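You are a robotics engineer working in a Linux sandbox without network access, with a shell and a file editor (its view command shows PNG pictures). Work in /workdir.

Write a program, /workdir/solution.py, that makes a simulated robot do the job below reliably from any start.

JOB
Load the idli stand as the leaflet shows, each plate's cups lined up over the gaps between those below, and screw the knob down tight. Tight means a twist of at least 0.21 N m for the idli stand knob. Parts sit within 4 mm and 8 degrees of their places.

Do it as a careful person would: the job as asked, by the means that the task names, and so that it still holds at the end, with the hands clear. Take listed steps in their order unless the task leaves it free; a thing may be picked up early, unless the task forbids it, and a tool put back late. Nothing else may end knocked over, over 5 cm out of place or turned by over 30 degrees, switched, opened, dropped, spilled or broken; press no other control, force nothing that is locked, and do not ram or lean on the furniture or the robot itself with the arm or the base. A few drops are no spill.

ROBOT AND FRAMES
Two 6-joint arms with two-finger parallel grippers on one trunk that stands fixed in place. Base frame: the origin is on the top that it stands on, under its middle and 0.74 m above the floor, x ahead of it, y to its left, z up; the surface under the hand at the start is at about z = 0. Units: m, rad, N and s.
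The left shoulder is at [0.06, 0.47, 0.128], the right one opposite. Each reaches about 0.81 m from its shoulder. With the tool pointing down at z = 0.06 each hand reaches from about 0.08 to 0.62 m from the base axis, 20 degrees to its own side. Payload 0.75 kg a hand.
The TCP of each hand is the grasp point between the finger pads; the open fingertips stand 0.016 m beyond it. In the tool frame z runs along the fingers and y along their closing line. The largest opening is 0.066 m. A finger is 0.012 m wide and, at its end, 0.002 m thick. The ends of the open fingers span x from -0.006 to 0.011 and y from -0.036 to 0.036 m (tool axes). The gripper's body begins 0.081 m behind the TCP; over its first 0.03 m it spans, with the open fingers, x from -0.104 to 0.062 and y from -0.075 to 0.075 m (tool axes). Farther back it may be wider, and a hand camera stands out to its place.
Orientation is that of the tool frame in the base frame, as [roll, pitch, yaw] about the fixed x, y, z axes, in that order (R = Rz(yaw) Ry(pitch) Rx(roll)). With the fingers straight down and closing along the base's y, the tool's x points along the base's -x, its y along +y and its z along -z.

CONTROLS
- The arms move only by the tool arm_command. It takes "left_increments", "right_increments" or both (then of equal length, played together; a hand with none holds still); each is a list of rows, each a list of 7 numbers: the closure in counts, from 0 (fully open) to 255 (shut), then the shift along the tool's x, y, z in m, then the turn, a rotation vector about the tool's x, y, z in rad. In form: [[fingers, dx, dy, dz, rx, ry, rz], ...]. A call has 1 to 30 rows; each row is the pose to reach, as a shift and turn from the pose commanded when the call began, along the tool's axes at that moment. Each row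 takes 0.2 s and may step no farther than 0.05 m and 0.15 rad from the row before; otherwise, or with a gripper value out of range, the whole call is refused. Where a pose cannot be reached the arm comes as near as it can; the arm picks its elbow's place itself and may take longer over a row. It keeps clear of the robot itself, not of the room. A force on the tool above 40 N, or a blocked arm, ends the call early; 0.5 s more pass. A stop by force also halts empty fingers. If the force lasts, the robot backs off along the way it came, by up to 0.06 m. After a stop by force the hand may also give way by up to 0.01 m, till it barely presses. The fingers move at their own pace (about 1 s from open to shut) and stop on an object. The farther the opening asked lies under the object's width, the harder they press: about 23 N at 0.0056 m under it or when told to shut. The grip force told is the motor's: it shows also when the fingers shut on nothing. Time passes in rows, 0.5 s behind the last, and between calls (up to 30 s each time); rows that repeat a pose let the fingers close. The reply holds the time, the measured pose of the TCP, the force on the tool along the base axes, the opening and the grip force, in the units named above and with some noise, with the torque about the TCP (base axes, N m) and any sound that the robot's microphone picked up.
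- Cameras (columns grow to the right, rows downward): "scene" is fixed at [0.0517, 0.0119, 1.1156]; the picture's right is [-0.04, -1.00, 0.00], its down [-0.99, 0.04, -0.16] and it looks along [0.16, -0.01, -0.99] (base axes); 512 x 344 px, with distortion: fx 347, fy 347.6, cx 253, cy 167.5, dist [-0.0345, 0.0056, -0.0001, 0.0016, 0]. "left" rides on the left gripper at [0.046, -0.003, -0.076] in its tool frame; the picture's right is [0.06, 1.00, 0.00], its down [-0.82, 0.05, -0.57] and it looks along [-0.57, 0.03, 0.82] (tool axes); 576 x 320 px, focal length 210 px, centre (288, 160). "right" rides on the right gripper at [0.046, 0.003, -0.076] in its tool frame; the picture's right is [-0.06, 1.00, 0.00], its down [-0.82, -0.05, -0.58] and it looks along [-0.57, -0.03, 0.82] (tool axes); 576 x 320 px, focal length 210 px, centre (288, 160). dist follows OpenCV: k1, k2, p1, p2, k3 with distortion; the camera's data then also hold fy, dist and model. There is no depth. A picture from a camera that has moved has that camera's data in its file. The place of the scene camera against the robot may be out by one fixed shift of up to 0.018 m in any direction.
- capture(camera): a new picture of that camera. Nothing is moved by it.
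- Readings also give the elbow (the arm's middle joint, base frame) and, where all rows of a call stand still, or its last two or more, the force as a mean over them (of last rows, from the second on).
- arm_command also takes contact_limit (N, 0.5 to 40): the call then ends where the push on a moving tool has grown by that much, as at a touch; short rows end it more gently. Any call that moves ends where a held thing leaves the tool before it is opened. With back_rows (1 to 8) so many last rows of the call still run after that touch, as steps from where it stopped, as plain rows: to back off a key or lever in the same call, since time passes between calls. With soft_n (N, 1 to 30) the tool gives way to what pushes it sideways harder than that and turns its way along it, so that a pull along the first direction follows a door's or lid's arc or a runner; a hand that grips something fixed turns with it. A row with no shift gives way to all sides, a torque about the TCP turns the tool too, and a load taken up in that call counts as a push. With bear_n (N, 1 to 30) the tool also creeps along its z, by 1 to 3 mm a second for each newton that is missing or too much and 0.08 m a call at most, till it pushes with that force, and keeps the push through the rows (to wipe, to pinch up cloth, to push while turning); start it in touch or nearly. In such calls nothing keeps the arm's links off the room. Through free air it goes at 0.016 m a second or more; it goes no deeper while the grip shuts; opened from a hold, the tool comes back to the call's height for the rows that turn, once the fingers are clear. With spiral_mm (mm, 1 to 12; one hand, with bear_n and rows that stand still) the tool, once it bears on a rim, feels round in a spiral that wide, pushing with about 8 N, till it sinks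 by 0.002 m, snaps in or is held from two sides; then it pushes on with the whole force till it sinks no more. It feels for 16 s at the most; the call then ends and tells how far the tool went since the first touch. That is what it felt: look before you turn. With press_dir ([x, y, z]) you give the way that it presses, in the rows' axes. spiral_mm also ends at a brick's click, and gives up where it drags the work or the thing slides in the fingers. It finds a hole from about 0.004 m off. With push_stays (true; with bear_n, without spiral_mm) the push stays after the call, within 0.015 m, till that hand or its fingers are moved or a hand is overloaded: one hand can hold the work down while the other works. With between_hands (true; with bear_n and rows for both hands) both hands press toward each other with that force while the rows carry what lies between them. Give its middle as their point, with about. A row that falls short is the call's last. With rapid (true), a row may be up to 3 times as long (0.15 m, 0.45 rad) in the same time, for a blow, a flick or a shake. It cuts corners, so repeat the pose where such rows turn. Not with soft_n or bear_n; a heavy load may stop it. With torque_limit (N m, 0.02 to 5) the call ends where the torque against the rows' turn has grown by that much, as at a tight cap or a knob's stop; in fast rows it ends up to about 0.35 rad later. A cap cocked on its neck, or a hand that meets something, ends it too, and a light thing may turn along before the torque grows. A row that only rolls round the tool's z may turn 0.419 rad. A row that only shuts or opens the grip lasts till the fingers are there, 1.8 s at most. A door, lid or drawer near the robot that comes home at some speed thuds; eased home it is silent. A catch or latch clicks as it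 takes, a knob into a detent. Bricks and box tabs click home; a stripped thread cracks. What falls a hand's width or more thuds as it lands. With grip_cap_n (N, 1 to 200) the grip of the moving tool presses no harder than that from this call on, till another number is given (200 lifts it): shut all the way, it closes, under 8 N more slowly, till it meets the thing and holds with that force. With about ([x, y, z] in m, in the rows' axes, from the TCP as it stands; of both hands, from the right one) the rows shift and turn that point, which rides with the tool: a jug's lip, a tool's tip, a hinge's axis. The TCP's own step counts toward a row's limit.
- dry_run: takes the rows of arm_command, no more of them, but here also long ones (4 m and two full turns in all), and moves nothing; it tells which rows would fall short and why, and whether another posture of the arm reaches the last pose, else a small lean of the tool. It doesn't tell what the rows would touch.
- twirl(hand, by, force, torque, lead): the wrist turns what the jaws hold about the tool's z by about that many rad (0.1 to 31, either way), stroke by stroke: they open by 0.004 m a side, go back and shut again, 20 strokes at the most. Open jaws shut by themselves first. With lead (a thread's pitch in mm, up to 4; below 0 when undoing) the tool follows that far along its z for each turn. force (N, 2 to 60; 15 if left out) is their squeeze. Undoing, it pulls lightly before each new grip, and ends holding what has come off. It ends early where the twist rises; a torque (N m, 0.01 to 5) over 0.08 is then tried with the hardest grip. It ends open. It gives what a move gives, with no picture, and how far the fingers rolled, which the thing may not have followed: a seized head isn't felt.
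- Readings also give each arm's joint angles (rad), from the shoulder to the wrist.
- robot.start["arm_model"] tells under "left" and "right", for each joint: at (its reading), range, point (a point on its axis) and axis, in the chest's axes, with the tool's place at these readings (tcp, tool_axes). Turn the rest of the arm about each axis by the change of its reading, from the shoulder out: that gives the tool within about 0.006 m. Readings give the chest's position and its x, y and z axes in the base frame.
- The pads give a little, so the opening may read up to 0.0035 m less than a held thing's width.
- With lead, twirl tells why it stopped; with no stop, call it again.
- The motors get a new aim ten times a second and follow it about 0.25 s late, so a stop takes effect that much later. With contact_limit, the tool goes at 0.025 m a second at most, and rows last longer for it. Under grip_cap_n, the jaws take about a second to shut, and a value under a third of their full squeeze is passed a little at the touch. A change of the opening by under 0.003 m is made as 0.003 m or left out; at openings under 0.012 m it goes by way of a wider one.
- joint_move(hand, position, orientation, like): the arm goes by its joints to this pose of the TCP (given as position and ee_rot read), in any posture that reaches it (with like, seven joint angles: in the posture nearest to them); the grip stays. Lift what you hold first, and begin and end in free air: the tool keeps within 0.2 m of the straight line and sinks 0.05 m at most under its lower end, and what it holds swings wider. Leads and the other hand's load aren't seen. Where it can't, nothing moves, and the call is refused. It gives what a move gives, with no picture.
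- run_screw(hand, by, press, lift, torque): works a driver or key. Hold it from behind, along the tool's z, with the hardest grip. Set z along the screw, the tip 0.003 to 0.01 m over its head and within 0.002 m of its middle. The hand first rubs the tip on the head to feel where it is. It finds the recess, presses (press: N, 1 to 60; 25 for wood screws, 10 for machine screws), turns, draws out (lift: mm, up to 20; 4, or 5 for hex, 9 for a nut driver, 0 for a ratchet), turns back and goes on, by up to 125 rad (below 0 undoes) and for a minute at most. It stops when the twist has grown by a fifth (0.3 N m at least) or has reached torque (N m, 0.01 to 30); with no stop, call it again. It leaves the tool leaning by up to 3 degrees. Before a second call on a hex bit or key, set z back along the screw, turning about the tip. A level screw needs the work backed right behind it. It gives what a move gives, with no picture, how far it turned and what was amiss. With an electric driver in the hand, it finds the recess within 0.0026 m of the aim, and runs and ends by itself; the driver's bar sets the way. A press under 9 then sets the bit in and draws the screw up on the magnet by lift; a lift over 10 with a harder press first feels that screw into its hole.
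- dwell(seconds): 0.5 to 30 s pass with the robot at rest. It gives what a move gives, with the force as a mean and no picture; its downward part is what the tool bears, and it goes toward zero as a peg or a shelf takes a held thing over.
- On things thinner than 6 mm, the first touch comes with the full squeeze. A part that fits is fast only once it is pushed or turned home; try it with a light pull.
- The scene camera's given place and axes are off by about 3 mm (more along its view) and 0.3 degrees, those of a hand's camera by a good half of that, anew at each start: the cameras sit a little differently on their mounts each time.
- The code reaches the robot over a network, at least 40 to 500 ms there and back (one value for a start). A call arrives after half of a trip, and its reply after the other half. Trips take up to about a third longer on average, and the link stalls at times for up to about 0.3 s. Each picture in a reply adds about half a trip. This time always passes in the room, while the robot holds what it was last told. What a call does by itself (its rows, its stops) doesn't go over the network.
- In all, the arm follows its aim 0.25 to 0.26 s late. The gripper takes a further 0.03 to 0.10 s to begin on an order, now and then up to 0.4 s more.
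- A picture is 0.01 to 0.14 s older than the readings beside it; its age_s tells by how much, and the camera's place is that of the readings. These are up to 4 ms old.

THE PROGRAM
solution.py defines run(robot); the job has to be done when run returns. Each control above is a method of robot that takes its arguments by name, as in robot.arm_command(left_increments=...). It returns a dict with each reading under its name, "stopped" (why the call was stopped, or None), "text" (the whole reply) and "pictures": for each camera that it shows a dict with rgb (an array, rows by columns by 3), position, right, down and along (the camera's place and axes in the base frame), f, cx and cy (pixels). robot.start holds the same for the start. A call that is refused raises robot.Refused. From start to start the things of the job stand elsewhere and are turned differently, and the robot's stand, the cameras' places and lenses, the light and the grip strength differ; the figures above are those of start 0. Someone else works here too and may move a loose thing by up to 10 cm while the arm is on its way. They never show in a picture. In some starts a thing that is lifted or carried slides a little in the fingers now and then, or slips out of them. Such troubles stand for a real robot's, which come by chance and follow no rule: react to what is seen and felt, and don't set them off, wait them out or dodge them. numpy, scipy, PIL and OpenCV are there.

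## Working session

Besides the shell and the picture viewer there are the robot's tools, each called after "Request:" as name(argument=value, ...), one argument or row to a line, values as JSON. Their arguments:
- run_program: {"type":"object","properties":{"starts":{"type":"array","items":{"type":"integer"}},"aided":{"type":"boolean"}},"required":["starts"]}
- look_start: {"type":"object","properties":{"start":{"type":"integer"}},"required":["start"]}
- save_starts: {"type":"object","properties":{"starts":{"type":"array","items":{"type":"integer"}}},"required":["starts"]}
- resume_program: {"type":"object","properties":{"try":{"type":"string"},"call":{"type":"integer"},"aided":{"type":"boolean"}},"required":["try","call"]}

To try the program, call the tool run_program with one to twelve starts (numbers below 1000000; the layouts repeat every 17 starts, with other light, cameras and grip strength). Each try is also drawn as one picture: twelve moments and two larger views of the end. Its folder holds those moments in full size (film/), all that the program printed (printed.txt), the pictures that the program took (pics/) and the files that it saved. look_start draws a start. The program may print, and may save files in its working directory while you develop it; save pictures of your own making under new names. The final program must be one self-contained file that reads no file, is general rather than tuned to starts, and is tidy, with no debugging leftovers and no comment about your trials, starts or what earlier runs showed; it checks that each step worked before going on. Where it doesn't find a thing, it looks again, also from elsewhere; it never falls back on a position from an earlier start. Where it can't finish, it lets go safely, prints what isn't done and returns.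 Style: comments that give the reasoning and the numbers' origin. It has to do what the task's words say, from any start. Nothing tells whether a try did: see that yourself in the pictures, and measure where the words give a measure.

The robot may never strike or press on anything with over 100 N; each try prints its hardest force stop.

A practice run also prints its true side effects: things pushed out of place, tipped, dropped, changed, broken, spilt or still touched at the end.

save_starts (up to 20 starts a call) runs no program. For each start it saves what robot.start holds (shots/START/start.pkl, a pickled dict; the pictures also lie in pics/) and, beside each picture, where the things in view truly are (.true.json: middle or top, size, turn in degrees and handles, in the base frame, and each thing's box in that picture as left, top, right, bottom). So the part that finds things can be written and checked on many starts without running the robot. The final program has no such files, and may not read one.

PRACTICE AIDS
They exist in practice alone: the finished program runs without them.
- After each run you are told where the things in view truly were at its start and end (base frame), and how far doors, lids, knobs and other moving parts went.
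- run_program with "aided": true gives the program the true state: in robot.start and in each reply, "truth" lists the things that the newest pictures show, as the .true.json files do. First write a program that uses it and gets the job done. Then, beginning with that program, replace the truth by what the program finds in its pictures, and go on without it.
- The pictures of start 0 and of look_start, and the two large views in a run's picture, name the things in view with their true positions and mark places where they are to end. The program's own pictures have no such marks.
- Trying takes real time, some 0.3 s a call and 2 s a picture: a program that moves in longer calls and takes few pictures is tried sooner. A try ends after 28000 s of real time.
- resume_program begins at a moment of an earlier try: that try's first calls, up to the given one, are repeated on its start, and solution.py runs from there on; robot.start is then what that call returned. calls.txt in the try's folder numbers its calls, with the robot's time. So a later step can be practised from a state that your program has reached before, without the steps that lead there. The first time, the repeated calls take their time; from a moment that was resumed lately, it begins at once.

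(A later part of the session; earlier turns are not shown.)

View /tmp/a.png

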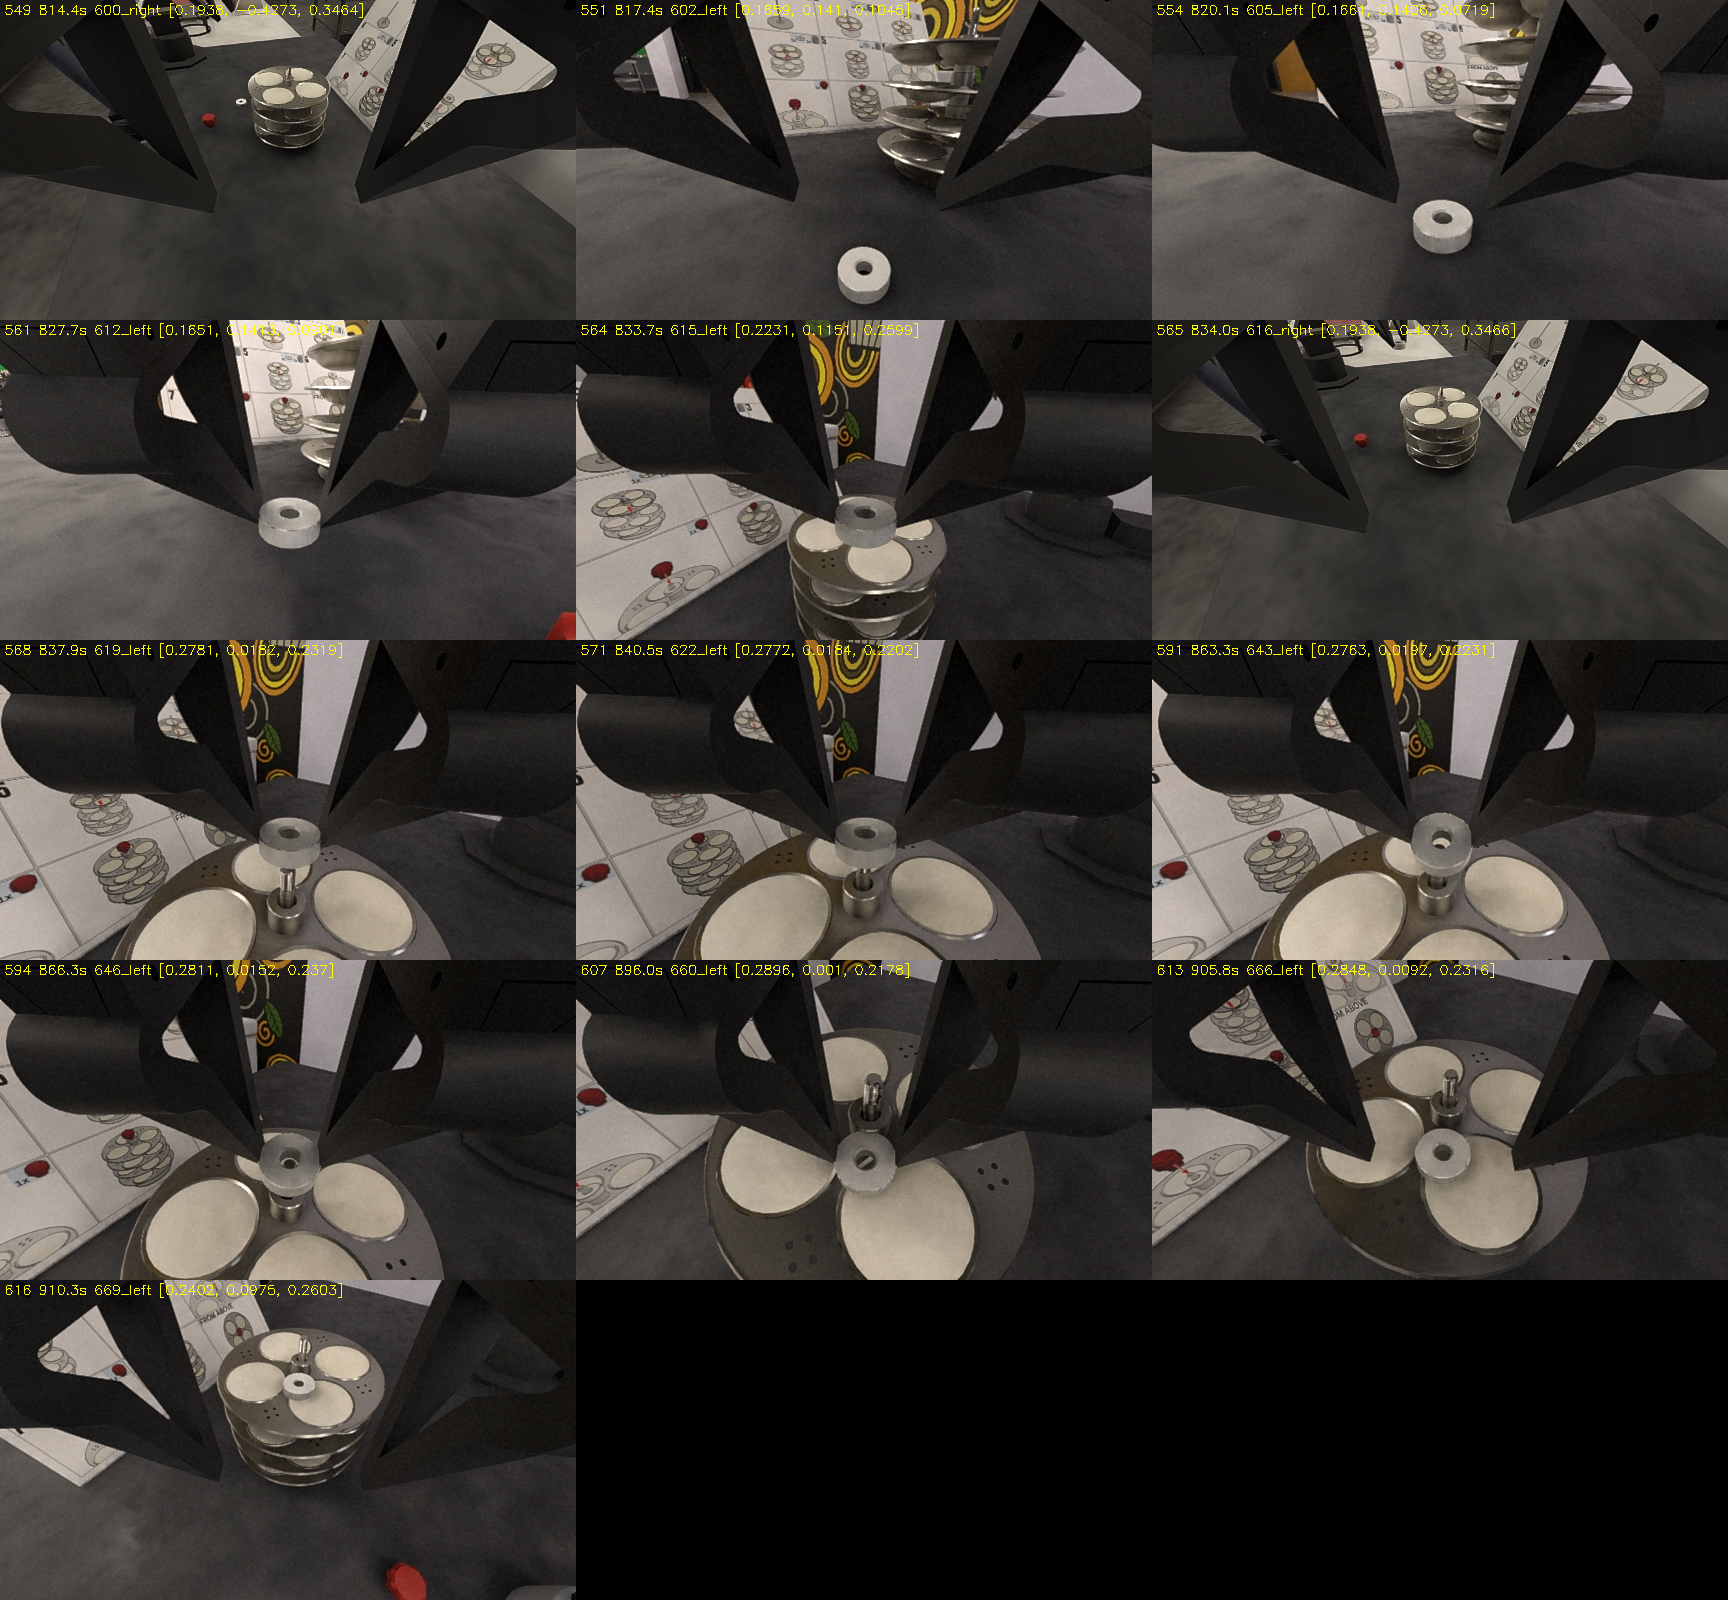

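```bash
cd /workdir; cat dev/wrap.py; cat src/c_arm.py
```

```text
# ======================================================================== development wrapper
import pickle, time, traceback, os
np.set_printoptions(precision=2, suppress=True, linewidth=220)
KIND={'idli stand':'stand','plate spacer':'spacer','filled idli plate':'plate','locking collar':'collar','idli stand knob':'knob'}
LOG=open('trace.txt','w'); REC=[]; ST={'n':0,'pic':0,'t':0,'truth':[],'mis':[]}
def L(*a): print(f"[{ST['n']} {ST['t']:.0f}]",*a,file=LOG,flush=True)
class Proxy:
    def __init__(s,r): s.r=r; s.start=r.start; s.Refused=r.Refused; REC.append(('start',{},r.start))
    def __getattr__(s,name):
        def call(**kw):
            ST['n']+=1
            try: out=getattr(s.r,name)(**kw)
            except s.r.Refused as e:
                L('REFUSED',name,e); REC.append((name,kw,str(e))); raise
            ST['t']=out.get('time',ST['t'])
            if out.get('truth'): ST['truth']=out['truth']
            o=dict(out)
            if o.get('pictures'): o['pictures']={c:{**p,'rgb':cv2.imencode('.png',p['rgb'])[1]} for c,p in o['pictures'].items()}
            REC.append((name,kw,o))
            extra=[l for l in out.get('text','').split('\n') if not l.startswith(('left','right','chest','time','stops so far'))]
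            if name!='capture' and any(extra): L('TEXT',name,extra)
            return out
        return call
def hook(cls,name,after=None,before=None):
    f=getattr(cls,name)
    def g(*a,**k):
        if before: before(*a,**k)
        r=f(*a,**k)
        if after: after(r,*a,**k)
        return r
    setattr(cls,name,g)
def F(arm): return np.array(arm.reply[arm.side+'_contact_force'])
def TR(kind,near=None):
    T=[t for t in ST['truth'] if KIND.get(t['name'])==kind]
    if not T: return ''
    t=min(T,key=lambda t:np.linalg.norm(np.array(t['centre'])-near)) if near is not None else T[0]
    return f"<{kind} {t['centre'][:2]} z{t['foot_top_z'][0]} y{t['yaw']} t{t['tilt']}>"
def HT(arm): return TR(arm.held.kind,arm.part[:3,3]+UP*HEIGHT[arm.held.kind]/2) if arm.held else ''
def _step(r,arm,tool): t=arm.tool; L('  step',arm.side[0],'z %.1f'%(tool[2,3]*1e3),'miss',(t-tool)[:3,3]*1e3,turn_vector(t[:3,:3]@tool[:3,:3].T)/DEG,'F',F(arm),'w %.1f'%(arm.width*1e3),HT(arm))
hook(Arm,'step',_step)
hook(Arm,'move',lambda r,arm,*t,**k: L(' move',arm.side[0],t[-1][:3,3]*1e3,'miss',(arm.tool-t[-1])[:3,3]*1e3,'q',arm.chain.joints(arm.read),HT(arm)))
hook(Arm,'fingers',lambda r,arm,o: L(' fingers',arm.side[0],'%.3f'%o,'w %.1f'%(arm.width*1e3),'f',arm.reply[arm.side+'_finger_force']))
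def _roll(ok,arm,angle,*a,**k):
    r=arm.reply; s=arm.side; rod=ST['job'].rod
    T=sorted([t for t in ST['truth'] if np.hypot(t['centre'][0]-rod[0],t['centre'][1]-rod[1])<.03 and t['name']!='plate spacer'],key=lambda t:t['foot_top_z'][0])
    L(' roll %.2f'%angle,ok,(arm.tool[:3,3]*1e3).round(1),F(arm),'T',r[s+'_ft_torque'][2],'w',r[s+'_width'],'q5',r[s+'_joint angles'][-1],'aim %.3f'%arm.chain.joints(arm.aim)[5],' | '.join(f"{KIND[t['name']][:2]} {t['centre'][:2] if t['name']=='idli stand' else t['foot_top_z'][0]} y{t['yaw']:.0f}"+(f" t{t['tilt']}" if t['tilt'] else '') for t in T))
hook(Arm,'roll',_roll)
def overlay(view,rgb,cs,label,sc=1.5):
    im=cv2.resize(rgb[:,:,::-1],None,fx=sc,fy=sc,interpolation=cv2.INTER_CUBIC)
    for c,col in cs:
        if len(c.rows):
            for u in c.lay(np.zeros(6))[0]: cv2.circle(im,tuple(int(x) for x in np.round(((u+.5)*sc-.5)*8)),5,col,-1,cv2.LINE_AA,3)
    im=np.ascontiguousarray(im[::-1,::-1]); cv2.putText(im,label,(5,18),0,.6,(0,255,255),2); return im
_vi=View.__init__
def _view(s,picture,*a,**k): _vi(s,picture,*a,**k); s.rgb=picture['rgb']; s.n=ST['n']; ST['view']=s
View.__init__=_view
os.makedirs('ov',exist_ok=True)
_obs=World.observe
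def obs(W,view,things):
    job=ST['job']; t0=W.true(view.side,view.read,view.load)[0]; P0=[W.place(t) for t in things]
    seen,miss=_obs(W,view,things)
    if not hasattr(view,'ov'):
        t1=W.true(view.side,view.read,view.load)[0]; cam=W.camera(view)
        def nm(t):
            c=Contour(view,t,inverse(cam)@W.pose(t))
            if len(c.rows): align([c],np.eye(6)*1e-12)
            d=np.linalg.norm(W.place(t)-P0[things.index(t)])*1e3
            return t.kind[:2]+'*'*t.mounted+'%.0f'%(c.support*100)+('(%.1f)'%d if d>0.7 else '')
        L(' look' if W is job.world else ' watch',view.side[0],'dtool',(t1-t0)[:3,3]*1e3,'seen',' '.join(map(nm,seen)),'missed',' '.join(map(nm,miss)))
        view.ov=[(Contour(view,t,inverse(cam)@W.pose(t)),(0,255,0) if t in seen else (0,0,255)) for t in seen+miss]
        cv2.imwrite(f'ov/{view.n:04d}.jpg',overlay(view,view.rgb,view.ov,f'{view.n} {view.side} L{len(job.stack)}'))
    return seen,miss
World.observe=obs
_cg=Job.check_grip
def cg(job,arm,*a,**k):
    g0=arm.grip; n0=ST['n']
    try: return _cg(job,arm,*a,**k)
    finally:
        if arm.held and ST['n']>n0:
            view=ST['view']; c=Contour(view,arm.held,arm.grip); d=inverse(g0)@arm.grip
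            align([c],np.eye(6)*1e-12); inh=inverse(arm.tool)@arm.camera@arm.grip
            L(' grip',arm.held.kind,'d',d[:3,3]*1e3,turn_vector(d[:3,:3])/DEG,'support %.2f n %d'%(c.support,len(c.rows)),'in tool',inh[:3,3]*1e3,'axis',inh[:3,2],'w %.1f'%(arm.width*1e3),'tilt %.1f'%(np.arccos(min(arm.part[2,2],1))/DEG),HT(arm))
            cv2.imwrite(f'ov/{view.n:04d}.jpg',overlay(view,view.rgb,getattr(view,'ov',[])+[(c,(255,0,255))],f'{view.n} {arm.side} L{len(job.stack)} grip'))
Job.check_grip=cg
def state(job):
    W=job.world
    L('STATE',' | '.join(f"{t.kind}{'*'*(t in job.stack)} {(W.place(t)*1e3).round(1)} {W.yaw(t)/DEG%(360 if t.tilt else 90):.1f}"+(f' T{t.tilt/DEG:.0f}' if t.tilt else '')+'?'*bool(t.doubtful) for t in W.things))
    if ST['truth']: L('TRUTH',' | '.join(f"{KIND[t['name']]} {t['centre'][:2]} {t['foot_top_z'][0]} y{t['yaw']%90} t{t['tilt']}" for t in ST['truth'] if t['name'] in KIND))
def save(job,tag):
    rs=[a.robot for a in job.arms]
    for a in job.arms: a.robot=None; a.reply={k:v for k,v in a.reply.items() if k!='pictures'}
    pickle.dump(({k:v for k,v in job.__dict__.items() if k not in('world','arms','parked','stand','stack')},
        {k:v for k,v in job.world.__dict__.items() if k not in('chains','things')},{s:c.__dict__ for s,c in job.world.chains.items()},[t.__dict__ for t in job.world.things],
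        [{**{k:v for k,v in a.__dict__.items() if k not in('world','chain','held')},'held':job.world.things.index(a.held) if a.held else None} for a in job.arms],
        [job.arms.index(a) for a in job.parked],job.world.things.index(job.stand) if job.stand else None,[job.world.things.index(t) for t in job.stack]),open(f'state_{ST["n"]:04d}_{tag}.pkl','wb'))
    for a,r in zip(job.arms,rs): a.robot=r
def restore(robot,blob):
    J,Wd,C,T,A,P,S,K=pickle.loads(blob)
    def mk(cls,d): o=cls.__new__(cls); o.__dict__.update(d); return o
    W=mk(World,Wd); W.chains={s:mk(Chain,d) for s,d in C.items()}; W.things=[mk(Thing,{**Thing(d['kind'],0).__dict__,**d}) for d in T]
    job=mk(Job,J); job.world=W; job.arms=[mk(Arm,{**d,'robot':robot,'world':W,'chain':W.chains[d['side']],'held':None if d['held'] is None else W.things[d['held']]}) for d in A]
    job.parked=[job.arms[k] for k in P]; job.stand=None if S is None else W.things[S]; job.stack=[W.things[k] for k in K]; ST['job']=job
    return job
hook(Scene,'__init__',None,lambda job,r: ST.update(job=job))
for n in ('survey','seat','shift_stand','set_down'): hook(Job,n,lambda r,job,*a,**k: state(job),lambda job,*a,n=n,**k: L(n.upper(),len(job.stack),*([a[0]*1e3] if n=='shift_stand' else [a[1][:3,3]*1e3,'yaw %.0f tilt %.0f'%(yaw_of(a[1])/DEG,a[0].held.tilt/DEG)] if n=='set_down' else [])))
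hook(Arm,'press',lambda r,arm,n: L(' press',n,'above %.1f'%((arm.part[2,3]-HEIGHT['stand']+COUNTERBORE)*1e3) if arm.held else '',HT(arm)), lambda arm,n: L(' before press',n,'above %.1f'%((arm.part[2,3]-HEIGHT['stand']+COUNTERBORE)*1e3),HT(arm)) if arm.held else None)
hook(Job,'thread',None,lambda job,*a: L('THREAD',len(job.stack)))
hook(Job,'screw_down',lambda r,job,*a,**k: state(job),lambda job,*a: (L('SCREW'),save(job,'screw')))
hook(Job,'advance',None,lambda job,*a: save(job,'advance') if len(job.stack) in(9,) or not job.surveyed and job.stand else None)
hook(Job,'close_on',None,lambda job,thing,way,*a,**k: L('TAKE',len(job.stack),way.arm.side,thing.kind,job.world.place(thing)*1e3,'heading %.0f lean %.0f merit %.2f'%(wrap(way.heading)/DEG,way.lean/DEG,way.merit)))
hook(Job,'stroke',lambda r,job,arm,*a: L('STROKE twist %.3f knob'%r,job.world.place(job.stack[-1])*1e3,'yaw %.1f'%(job.world.yaw(job.marker)/DEG)))
hook(Job,'examine',lambda r,job,t: L('EXAMINED',t.kind,job.world.place(t)*1e3,'tilt %.0f yaw %.0f'%(t.tilt/DEG,job.world.yaw(t)/DEG),'kept' if t in job.world.things else 'REMOVED',TR(t.kind,job.world.place(t))),lambda job,t: (L('EXAMINE',t.kind,job.world.place(t)*1e3),save(job,'examine')))
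for n in ('stand_up','move_aside','make_room'): hook(Job,n,lambda r,job,t,*a,n=n,**k: L(n.upper(),'done',r,TR(t.kind,job.world.place(t)),'cpu %.0f'%time.process_time()),lambda job,t,*a,n=n,**k: (L(n.upper(),t.kind,job.world.place(t)*1e3,'tilt %.0f'%(t.tilt/DEG),'cpu %.0f'%time.process_time()),save(job,n) if n=='stand_up' else None))
_post=posture
def posture(*a):
    r=_post(*a); L('POSTURE score %.1f tilt %.0f views %d'%(r[0],r[1]/DEG,len(a[1]))); return r
hook(Job,'recover',None,lambda job: (L('RECOVER'),state(job),save(job,'recover')))
hook(Mishap,'__init__',lambda r,s,*a: (L('MISHAP',*a),ST['mis'].append(f"{ST['n']}:{a[0][:60]}")))
_run=globals().get('run') or (lambda robot: Job(robot).work())
def run(robot):
    t0=time.time()
    try: _run(Proxy(robot))
    except SystemExit: pass
    except Exception: L(traceback.format_exc()); print(traceback.format_exc()[-300:])
    L('END real %.0f cpu %.0f'%(time.time()-t0,time.process_time())); pickle.dump(REC,open('rec.pkl','wb'))
    print('calls',ST['n'],'t',ST['t'],'level',len(ST['job'].stack),'tight',ST['job'].tight)


# ----------------------------------------------------------------- the arms
class Mishap(Exception):
    """A step did not work out. The job takes a fresh look and goes on from what it finds."""


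class Arm:
    """Moves one hand to true poses. Commands and readings are in the motors' terms; the world translates."""

    FULL_OPENING = 0.066
    # How far a command must lead each joint, going up and going down in angle, before
    # friction lets it follow (rad). Gravity makes the two unequal. The values are on
    # the low side, so as not to overshoot; every small step corrects them.
    LEAD = {1: np.array([1, -3, -1, 3, 2, 3]) * 1e-3, -1: np.array([-1.5, -34, -12, -4, -7, -4]) * 1e-3}
    SLACK = np.array([0.8, 2.5, 4, 6, 6, 6]) * 1e-3          # a joint is not reversed for less: it jitters as much
    MORE_LEAD = np.array([5, 28, 14, 14, 10, 12]) * 1e-3     # the most that friction adds to that in any posture
    STOPS = np.array([3.0, 1.39, 2.88, 3.0, 2.17, 3.0])      # just short of the joints' ends, which would end a call
    EASY_SPAN = 0.585                                        # shoulder to wrist with the elbow bent by half a radian
    STIFFNESS = {1: 160, 2: 350}                             # of shoulder and elbow, N m a radian

    def __init__(self, robot, side, world):
        self.robot, self.side, self.world, self.chain = robot, side, world, world.chains[side]
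        self.reply = robot.start
        self.opening = self.FULL_OPENING
        self.lead, self.way = dict(self.LEAD), np.ones(6)
        self.held = None     # the thing in the fingers
        self.grip = None     # and its pose in the camera's frame
        self.aim = self.read
        self.regain()

    @property
    def read(self):
        return read_pose(self.reply, self.side)

    @property
    def width(self):
        return self.reply[self.side + "_width"]

    @property
    def push(self):
        """The upward force on the tool, with the joints' friction in it."""
        return self.reply[self.side + "_contact_force"][2]

    @property
    def twist(self):
        """The torque against a clockwise turn of an upright hand, with the wrist's own friction in it."""
        return -self.read[:3, 2] @ self.reply[self.side + "_ft_torque"]

    @property
    def rolled(self):
        """The last joint's commanded angle."""
        return self.chain.joints(self.aim)[5]

    @property
    def load(self):
        return float(bool(self.held) and self.held.kind in ("plate", "stand"))

    @property
    def tool(self):
        return self.world.true(self.side, self.read, self.load)[0]

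    @property
    def camera(self):
        return self.world.true(self.side, self.read, self.load)[1]

    @property
    def part(self):
        """The true pose of the held thing."""
        return self.camera @ self.grip

    def holding(self, part):
        """The tool pose that gives the held thing this pose."""
        return part @ inverse(self.part) @ self.tool

    def to_read(self, tool):
        """The reading at which the tool truly has this pose."""
        read = tool
        for _ in range(4):
            read = read @ inverse(self.world.true(self.side, read, self.load)[0]) @ tool
        return read

    def regain(self):
        """Rows count from the commanded pose, which is unknown after a stop. An absolute move sets it anew."""
        self.aim = self.read
        try:
            self.reply = self.robot.joint_move(hand=self.side, position=self.reply[self.side + "_position"],
                                               orientation=self.reply[self.side + "_ee_rot"],
                                               like=self.reply[self.side + "_joint angles"])
        except self.robot.Refused:
            pass     # then the reading is the best guess, good to about a centimetre

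    def play(self, poses):
        counts = int(round(255 * (1 - self.opening / self.FULL_OPENING)))
        for first in range(0, len(poses), 30):
            steps = [inverse(self.aim) @ pose for pose in poses[first:first + 30]]
            rows = [[counts, *map(float, step[:3, 3]), *map(float, turn_vector(step[:3, :3]))] for step in steps]
            try:
                self.reply = self.robot.arm_command(**{self.side + "_increments": rows})
            except self.robot.Refused as refusal:
                raise Mishap(f"the {self.side} arm refused a move: {refusal}") from refusal
            self.aim = squared_up(self.aim @ steps[-1])
            # Friction leaves the tool up to 3 cm off its command; more means that it has fallen short.
            short = "out of reach" in self.reply["text"] or np.linalg.norm((self.read - self.aim)[:3, 3]) > 0.05
            if self.reply["stopped"] or short:
                reason = self.reply["stopped"] or "it fell short"
                self.regain()
                raise Mishap(f"the {self.side} arm stopped: {reason}")

    def fingers(self, opening):
        self.opening = opening
        self.play([self.aim] * 3)

    def roll(self, angle, pace=0.21):
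        """Turns the last joint alone, by `pace` a row."""
        # In calls of under half a turn, beyond which a rotation vector would be ambiguous.
        calls = int(abs(angle) / 2.6) + 1
        count = int(abs(angle) / calls / pace) + 1
        for _ in range(calls):
            rows = [self.aim @ spin(2, angle * share) for share in np.arange(1, count + 1) / count / calls]
            self.play(rows + rows[-1:] * 2)

    def press(self, newtons):
        """Adds this much downward push. Done joint by joint, since a lower pose would also push sideways."""
        angles = self.chain.joints(self.aim)
        links = self.chain.links(angles)
        for j, stiffness in self.STIFFNESS.items():
            angles[j] += newtons * np.linalg.norm((links[6] - links[j])[:2, 3]) / stiffness
        self.play(self.path(self.aim, self.chain.links(angles)[6]))

    def fits(self, thing):
        """Whether the shut fingers span the part's width, or its length if it lies. The pads give by up to 3.5 mm."""
        sizes = [GRIP_WIDTH[thing.kind]] + [HEIGHT[thing.kind]] * (thing.tilt == QUARTER)
        return any(-5.5 * MM < self.width - size < 4 * MM for size in sizes)

    def path(self, start, goal, polar=False):
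        """Rows from one pose to another: straight, or swung round the shoulder so as to keep clear of it."""
        hub, ends = frame(self.chain.shoulder), []
        for pose in (start, goal):
            bearing = polar * np.arctan2(*(pose - hub)[1::-1, 3])
            local = spin(2, -bearing) @ inverse(hub) @ pose
            # The heading is taken the way round that passes the arm's own direction, not the wrist's stop.
            heading = polar * heading_of(local)
            ends.append((bearing, heading, local[:3, 3], turn(-UP * heading) @ local[:3, :3]))
        (bearing, heading, first, axes), (last_bearing, last_heading, last, last_axes) = ends
        swing, veer, tip = last_bearing - bearing, last_heading - heading, turn_vector(last_axes @ axes.T)
        length = np.hypot(np.linalg.norm(last - first), swing * max(first[0], last[0]))
        # Rows may be 0.05 m and 0.15 rad long, of which the friction's lead takes up to a third.
        # The ends are eased, which makes the middle rows 1.57 times the mean.
        count = int(1.57 * max(length / 0.028, np.hypot(np.linalg.norm(tip), swing + veer) / 0.1)) + 1
        rows = [hub @ spin(2, bearing + share * swing)
                @ frame(first + share * (last - first), turn(UP * (heading + share * veer)) @ turn(share * tip) @ axes)
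                for share in (1 - np.cos(np.pi * np.arange(1, count + 1) / count)) / 2]
        # A hand that turns on its way can take the wrist farther out than at either end.
        span = max(self.EASY_SPAN, *(np.linalg.norm(self.chain.to_wrist(pose)) for pose in (start, goal)))
        return [self.chain.drawn_in(row, span) for row in rows] if polar else rows

    def follow(self, poses):
        """Goes through read poses, each joint commanded past its goal by the lag that friction gives it."""
        at, rows = self.chain.joints(self.read), [self.aim]
        for pose in poses:
            want = self.chain.joints(pose)
            self.way = np.where(wrap(want - at) * self.way < -self.SLACK, -self.way, self.way)
            at = np.where(wrap(want - at) * self.way > 0, want, at)
            angles = want + np.where(self.way > 0, self.lead[1], self.lead[-1])
            row = self.chain.links(np.clip(angles, -self.STOPS, self.STOPS))[6]
            step = inverse(rows[-1]) @ row
            fits = np.linalg.norm(step[:3, 3]) < 0.048 and np.linalg.norm(turn_vector(step[:3, :3])) < 0.145
            rows += [row] if fits else self.path(rows[-1], row)
        self.play(rows[1:] + rows[-1:] * 2)     # two rows at rest let the arm catch up

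    def move(self, *tools, polar=False):
        """Goes through true tool poses in free air, to within some millimetres."""
        poses = [self.read]
        for tool in tools:
            poses += self.path(poses[-1], self.to_read(tool), polar)
        self.lead = dict(self.LEAD)
        self.follow(poses[1:])

    def rise(self):
        if aloft(self.tool)[2, 3] > self.tool[2, 3] + 0.01:
            self.move(aloft(self.tool))

    def step(self, tool):
        """A short move that also learns the friction here, and so ends within about a millimetre."""
        goal = self.to_read(tool)
        want = self.chain.joints(goal)
        need = wrap(want - self.chain.joints(self.read))
        self.follow(self.path(self.read, goal))
        left = wrap(want - self.chain.joints(self.read))
        for sign, usual in self.LEAD.items():
            # Half of what is left over is learnt, the rest being jitter. The bound keeps the lead
            # from winding up against something that blocks the tool.
            lead = self.lead[sign] + 0.5 * left * (self.way == sign) * (need * sign > 0)
            self.lead[sign] = usual + np.clip(lead - usual, -self.MORE_LEAD, self.MORE_LEAD)

    def settle(self, tool, across=0.8 * MM, along=1.2 * MM, tries=8):
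        """Steps until the tool is this near its goal sideways and in height. Returns how far off and above it is."""
        for _ in range(tries):
            self.step(tool)
            miss = (self.tool - tool)[:3, 3]
            if np.hypot(*miss[:2]) < across and abs(miss[2]) < along:
                break
        return np.hypot(*miss[:2]), miss[2]

    def look(self):
        picture = self.robot.capture(camera=self.side)["pictures"][self.side]
        view = View(picture, self.side, self.chain, self.width, self.load)
        if self.held:
            kind = self.held.kind
            view.blinds.append((self.grip @ frame(UP * SHEET), RADIUS[kind] + 3 * MM) if kind == "plate" else
                               (frame(carry(self.grip, UP * HEIGHT[kind] / 2)), RADIUS[kind] + 6 * MM))
        return view
```

```bash
cd /workdir; cat src/f_scene.py src/e_plan.py
```

```text
# ------------------------------------------------------------- what is where
class Scene:
    """Finds the things with the hand cameras and keeps track of them."""

    # Where a hand looks from: x, y toward its own side, z, heading toward its own side, lean (m, degrees).
    # The second round is for what the first has not shown.
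    ROUNDS = ([(0.20, 0.42, 0.30, -20, 0), (0.31, 0.42, 0.28, 0, -15), (0.30, 0.20, 0.28, -20, -14),
               (0.20, 0.20, 0.30, -50, 0), (0.15, 0.20, 0.28, -90, -15), (0.25, 0.25, 0.26, -45, 15)],
              [(0.28, 0.52, 0.25, 20, -20), (0.36, 0.30, 0.25, -10, -20), (0.38, 0.14, 0.25, -70, -5),
               (0.24, 0.14, 0.25, -135, -10), (0.12, 0.14, 0.25, -40, -10), (0.14, 0.28, 0.25, -140, -20),
               (0.28, 0.30, 0.25, -170, -10)])
    REST = (0.22, 0.37, 0.27, -75, 5)     # out of the other hand's way, with the stand in view

    def __init__(self, robot):
        self.world = World({side: Chain(robot.start, side) for side in ("left", "right")})
        self.arms = [Arm(robot, side, self.world) for side in self.world.chains]
        self.parked = []
        self.stand = None
        self.stack = []          # the parts on the rod, from below
        self.leaflet = None      # distance from the leaflet, on the chart's grid
        self.surveyed = False
        self.astray = set()      # kinds of which a part has left the table and may have fallen since

    def loose(self, kind=None):
        """The parts on the table: upright ones first, and of those the nearest to the stand."""
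        taken = [self.stand] + self.stack + [arm.held for arm in self.arms]
        things = [thing for thing in self.world.things if thing not in taken and kind in (None, thing.kind)]
        return sorted(things, key=lambda thing: thing.tilt + self.world.apart(thing, self.rod) if self.stand else 0)

    def plates(self):
        return [thing for thing in self.stack if thing.kind == "plate"]

    @property
    def rod(self):
        return self.world.place(self.stand) * [1, 1, 0]

    @property
    def marker(self):
        """What shows best where the stand is: its top plate, or else its own disc."""
        return ([self.stand] + self.plates())[-1]

    def showing(self):
        """The stand and what no plate covers on it."""
        if not self.stand or any(arm.held is self.stand for arm in self.arms):
            return []
        return [self.stand] + self.stack[self.stack.index(self.marker) if self.plates() else 0:]

    def room(self, level=None, without=()):
        loose = [thing for thing in self.loose() if thing not in without]
        return Room(self.world, self.leaflet, loose, None if level is None else self.stand, level)

    def view(self, arm):
        view = arm.look()
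        from_world = inverse(self.world.camera(view))
        view.blinds += [(from_world @ self.world.pose(thing) @ frame(UP * SHEET), RADIUS[thing.kind] + 3 * MM)
                        for thing in self.stack if thing.kind in ("plate", "knob")]
        return view

    def look(self, arm):
        """Takes a picture and learns from it. Returns it and the things that it confirms."""
        view = self.view(arm)
        known = [thing for thing in self.loose() if not thing.doubtful]
        seen, missed = self.world.observe(view, known + self.showing())
        for thing in seen + missed:
            thing.misses = 0 if thing in seen else thing.misses + 1
        return view, seen

    def shows(self, arm, thing):
        # A second picture, in case the grain spoilt the first.
        return any(thing in self.look(arm)[1] for _ in range(2))

    def confirm(self, arm, thing):
        if not self.shows(arm, thing):
            raise Mishap(f"the {thing.kind} is not where it was seen")

    def watch_stand(self, arm):
        """Has the resting hand make sure that the stand has stayed, before `arm` comes down without seeing it."""
        other, = (other for other in self.arms if other is not arm)
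        view = self.view(other)
        hand = inverse(self.world.camera(view)) @ arm.tool @ frame(-UP * 0.07)
        view.blinds.append((frame(hand[:3, 3]), 0.11))
        trial = copy.copy(self.world)     # from that far off it can tell a move, but not refine the place
        trial.cov = trial.cov.copy()
        trial.loosen([self.marker], [4 * MM, 4 * MM, 0, 0.05])
        _, missed = trial.observe(view, [self.marker])
        if missed or trial.apart(self.marker, self.world.place(self.marker)) > 6 * MM:
            raise Mishap("the stand is not where it was seen")

    def go_to_outlook(self, arm, outlook):
        x, y, z, heading, lean = outlook
        sign = np.sign(arm.chain.shoulder[1])
        arm.opening = Arm.FULL_OPENING
        arm.move(frame([x, sign * y, z], attitude(sign * heading * DEG, lean * DEG)), polar=True)

    def hand_over(self, arm=None):
        """Gives the table to this arm: any other goes to its rest."""
        for other in self.arms:
            if other is not arm and other not in self.parked:
                other.rise()
                self.go_to_outlook(other, self.REST)
        self.parked = [other for other in self.arms if other is not arm]

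    def lacking(self):
        return [kind for kind in RADIUS if len(self.world.all(kind)) < max(ORDER.count(kind), 1)]

    def survey(self):
        """Forgets the loose parts and finds them afresh."""
        world, views, sightings = self.world, [], 0
        world.things = [thing for thing in world.things if thing not in self.loose()]
        self.hand_over()
        for outlooks in self.ROUNDS:
            for arm in self.arms:
                self.hand_over(arm)
                for outlook in outlooks:
                    self.go_to_outlook(arm, outlook)
                    view, seen = self.look(arm)
                    views.append(view)
                    sightings += self.marker in seen
                    # Plates are found at once: they calibrate the arm for the pictures to come.
                    self.find("plate", views[-1:])
            if self.stand and (sightings < 3 or self.marker.misses > 1):
                self.find_stand_again(views)
            for kind in ("plate", "stand", "knob", "collar", "spacer"):
                self.find(kind, views)
            if not self.lacking():
                break
        self.find("spacer", views, lying=True)
        if not self.stand:
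            raise Mishap("the stand was not found")
        if self.leaflet is None:
            self.leaflet = leaflet_distance(world, views)
        self.surveyed = True

    def find(self, kind, views, lying=False):
        world = self.world
        if kind not in self.lacking():
            return
        score, yaw = likeness(world, views, "lying " * lying + kind, 0.0)
        for thing in world.things:
            score[Chart.within(world.place(thing), 0.8 * (RADIUS[thing.kind] + RADIUS[kind]))] = 0
        while kind in self.lacking() and score.max() > LIKELY:
            cell = score.argmax()
            spread = [0.02, 0.02, 0.1 * MM, 0.08] if kind == "plate" else [3 * MM, 3 * MM, 0.1 * MM, 0.0]
            thing = world.add(kind, [*Chart.place(cell), yaw.flat[cell]], spread)
            # From up here a toppled knob looks like an upright one, and a lying spacer like a faint upright one.
            thing.doubtful = lying or kind in self.astray and (kind == "knob" or kind == "spacer" and score.max() < 0.5)
            score[Chart.within(Chart.place(cell), 1.6 * RADIUS[kind])] = 0
            if not thing.doubtful and not sum(len(world.observe(view, [thing])[0]) for view in views):
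                world.things.remove(thing)
            elif kind == "stand":
                self.stand = thing

    def find_stand_again(self, views):
        world, marker = self.world, self.marker
        score, yaw = likeness(world, views, marker.kind, world.place(marker)[2])
        score[~Chart.within(self.rod, 0.13)] = 0     # nobody moves it by more than 10 cm
        cell = score.argmax()
        if score.max() < LIKELY:
            raise Mishap("the stand was not found again")
        self.stand_moved(Chart.place(cell) - self.rod, yaw.flat[cell] - world.yaw(marker))
        for view in views:
            view.blinds = []
            world.observe(view, [marker])

    def stand_moved(self, shift, turned=0.0):
        for thing in [self.stand] + self.stack:
            self.world.mean[thing.index:thing.index + 4] += [*shift[:2], 0, turned]
        self.world.loosen([self.stand] + self.stack, [3 * MM, 3 * MM, 0, 0.05])


# ----------------------------------------------------------------- planning
ORDER = ("spacer", "plate") * 4 + ("collar", "knob")     # as the leaflet shows
# Height of each part's frame on the loaded stand. The lowest spacer rests on a boss;
# a plate's hub begins 12 mm above the bottom of its cups.
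HUB_FROM, BOSS = 12 * MM, 12 * MM
SEATS = np.cumsum([BOSS] + [HEIGHT[below] - HUB_FROM * (above == "plate") for below, above in zip(ORDER, ORDER[1:])])
# Leaning by 32 degrees, the hand's body passes the rod and its camera still clears a plate's rim.
# At 46 degrees it reaches things close beside the plates, and the camera just clears the table.
# Leaning the other way by 38 degrees, its housing does.
LEAN, FAR_LEAN, BACK_LEAN = 32 * DEG, 46 * DEG, -38 * DEG
MIDDLE_LEAN = 3 * DEG     # of a swing that rights a toppled part
GRIP_WIDTH = {"spacer": 19 * MM, "plate": 20 * MM, "collar": 28.4 * MM, "knob": 32 * MM, "stand": 8 * MM}
# The fingers take a plate's hub, the rod above the collar's seat, and the knob well above the collar that it will meet.
GRIP_FROM = {"plate": SHEET, "stand": SEATS[-1], "knob": 4 * MM}
PLAY = 14 * MM          # by so much the fingers stand wider than the part that they go round
CRUISE = 0.225          # TCP height at which a plate clears the rod even when the arm sags by 2 cm

Way = namedtuple("Way", "merit arm heading lean")     # a way to put a hand round a thing


def grasp(kind, place, heading, lean, tilt=0.0):
    """The tool pose that holds a part resting at `place`, with 2.5 mm of air under the fingers."""
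    axes = attitude(heading, lean)
    if tilt:
        # The pads take a toppled part by its middle, so as to clear the table however it is turned.
        middle = carry(resting(kind, tilt), UP * MIDDLE[kind])
        return frame(place + UP * max(middle[2], 9.5 * MM) - axes @ [1.5 * MM, 0, 12 * MM], axes)
    # The fingertip's lowest corner goes on the part's axis; an upright hand's own axis does, so as to turn it.
    tip = np.array([7.5 if lean > 0 else -4.5 if lean < 0 else 0, 0, 16]) * MM
    return frame(place + UP * (GRIP_FROM.get(kind, 0) + 2.5 * MM) - axes @ tip, axes)


def next_tilt(tilt):
    """A hand can lean over by a quarter turn, so a part that is more than that from upright takes two goes."""
    return QUARTER * (tilt > QUARTER)


def aloft(tool):
    # An upright hand has less reach at that height, and has only the knob to carry or to clear.
    height = CRUISE - 0.015 * (tool[2, 2] < -0.97)
    return shifted(tool, UP * max(height - tool[2, 3], 0))


def drawn_back(tool, distance):
    return shifted(tool, -distance * unit(heading_of(tool)))


def box(*spans):
    ticks = [np.linspace(low, high, int((high - low) / 15) + 2) for low, high in spans]
    return np.stack(np.meshgrid(*ticks), -1).reshape(-1, 3) * MM


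# Points throughout the hand in the tool frame, from the stated spans and from pictures of it.
HOUSING = box((-104, -64), (-25, 25), (-140, -96))
PALM = np.array([[0, -25, -80], [0, 25, -80]]) * MM
BODY = np.vstack([box((-35, 25), (-75, 75), (-120, -81)),       # the fingers' rail
                  box((35, 62), (-15, 15), (-95, -70)),         # the camera, with the housing opposite it
                  box((-35, 35), (-35, 35), (-240, -120)),      # motor and wrist
                  HOUSING])
BLADE = np.vstack([box((-4.5 - 0.17 * back, 8 + 0.32 * back), (0, 3 + 0.25 * back), (16 - back, 16 - back))
                   for back in range(0, 81, 8)])
HAND = {kind: np.vstack([BODY] + [(BLADE + [0, (width + PLAY) / 2, 0]) * [1, sign, 1] for sign in (-1, 1)])
        for kind, width in GRIP_WIDTH.items()}


def ease(chain, tool):
    """1 where the arm takes this pose with room to spare, 0 at a joint's limit or a singular posture."""
    _, slope, elbow, roll, bend, hand = chain.joints(tool)
    # The robot's own guard keeps the palm 0.175 m from the shoulder's axis.
    palm = np.linalg.norm((carry(tool, PALM) - chain.shoulder)[:, :2], axis=1).min()
    return min(1.0, (elbow - 0.2) / 0.6, (2.85 - elbow) / 0.3, (1.35 - slope) / 0.2, (bend - 0.25) / 0.25,
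               (2.1 - bend) / 0.15, (2.3 - abs(roll)) / 0.5, (2.9 - abs(hand)) / 0.4, (palm - 0.175) / 0.025)


class Room:
    """What the hands must keep clear of: upright columns, and the leaflet."""

    def __init__(self, world, leaflet, loose, stand=None, level=0):
        """`loose` lie on the table, and the stand bears the first `level` parts."""
        self.leaflet = leaflet
        self.margin = 6 * MM     # for what the hand strays on its way down
        # Columns are x, y, radius and height. First the mast between the arms, which leans back from a round foot.
        columns = [(0, 0, 0.053, 0.075), (0, 0, 0.035, 0.11), (0, 0, 0.022, 0.16), (-0.02, 0, 0.025, 0.26),
                   (-0.06, 0, 0.035, 1.0)]
        for chain in world.chains.values():
            columns += [(*chain.shoulder[:2], 0.085, 0.09), (*chain.shoulder[:2], 0.07, 0.19)]
        for thing in loose:
            x, y, z = world.place(thing)
            columns += ([(x, y, RADIUS["plate"], z + SHEET), (x, y, HUB_RADIUS, z + HEIGHT["plate"])]
                        if thing.kind == "plate" else [(x, y, RADIUS[thing.kind], z + HEIGHT[thing.kind])])
        if stand:
            x, y, _ = world.place(stand)
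            columns += [(x, y, THREAD_RADIUS, HEIGHT["stand"]), (x, y, RADIUS["stand"], FOOT)]
            columns += [(x, y, RADIUS["plate"], SEATS[k] + SHEET) for k in range(level) if ORDER[k] == "plate"]
        self.columns = np.array(columns)

    def gaps(self, points):
        """Each point's level distance from each column, and from the leaflet."""
        cells = (points[None, :, :2] - Chart.place(0)[:2]) / Chart.PITCH
        cells = np.clip(cells, 0, np.array(Chart.X.shape[::-1]) - 1)
        # The leaflet leans back by half its height; a little less is assumed.
        return (np.linalg.norm(points[:, None, :2] - self.columns[:, :2], axis=2) - self.columns[:, 2],
                sample(self.leaflet, cells)[0] + 0.4 * points[:, 2])

    def free_radius(self, places):
        columns, leaflet = self.gaps(places)
        return np.minimum(columns.min(axis=1), leaflet)

    def clearance(self, points):
        columns, leaflet = self.gaps(points)
        return min(np.maximum(columns, points[:, 2:] - self.columns[:, 3]).min(), leaflet.min())

    def merit(self, chain, tool, kind):
        """Above 0 if the hand can come straight down to this pose with its fingers round such a part; 1 at best."""
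        merit = min(ease(chain, tool), ease(chain, aloft(tool)))
        if merit > 0:
            # More than 20 mm to spare is no gain.
            merit = min(merit, (self.clearance(carry(tool, HAND[kind])) - self.margin) / (20 * MM))
        # Among equals, the posture with the wrist least turned.
        return merit - 0.02 * abs(chain.joints(tool)[5] * merit)

    def best_hold(self, chain, kind, grip, poses):
        """The merit of the best of these poses for a part that has the pose `grip` in the tool frame, and that pose."""
        return max(((self.merit(chain, pose @ inverse(grip), kind), pose) for pose in poses),
                   key=lambda option: option[0], default=(-1.0, None))
```

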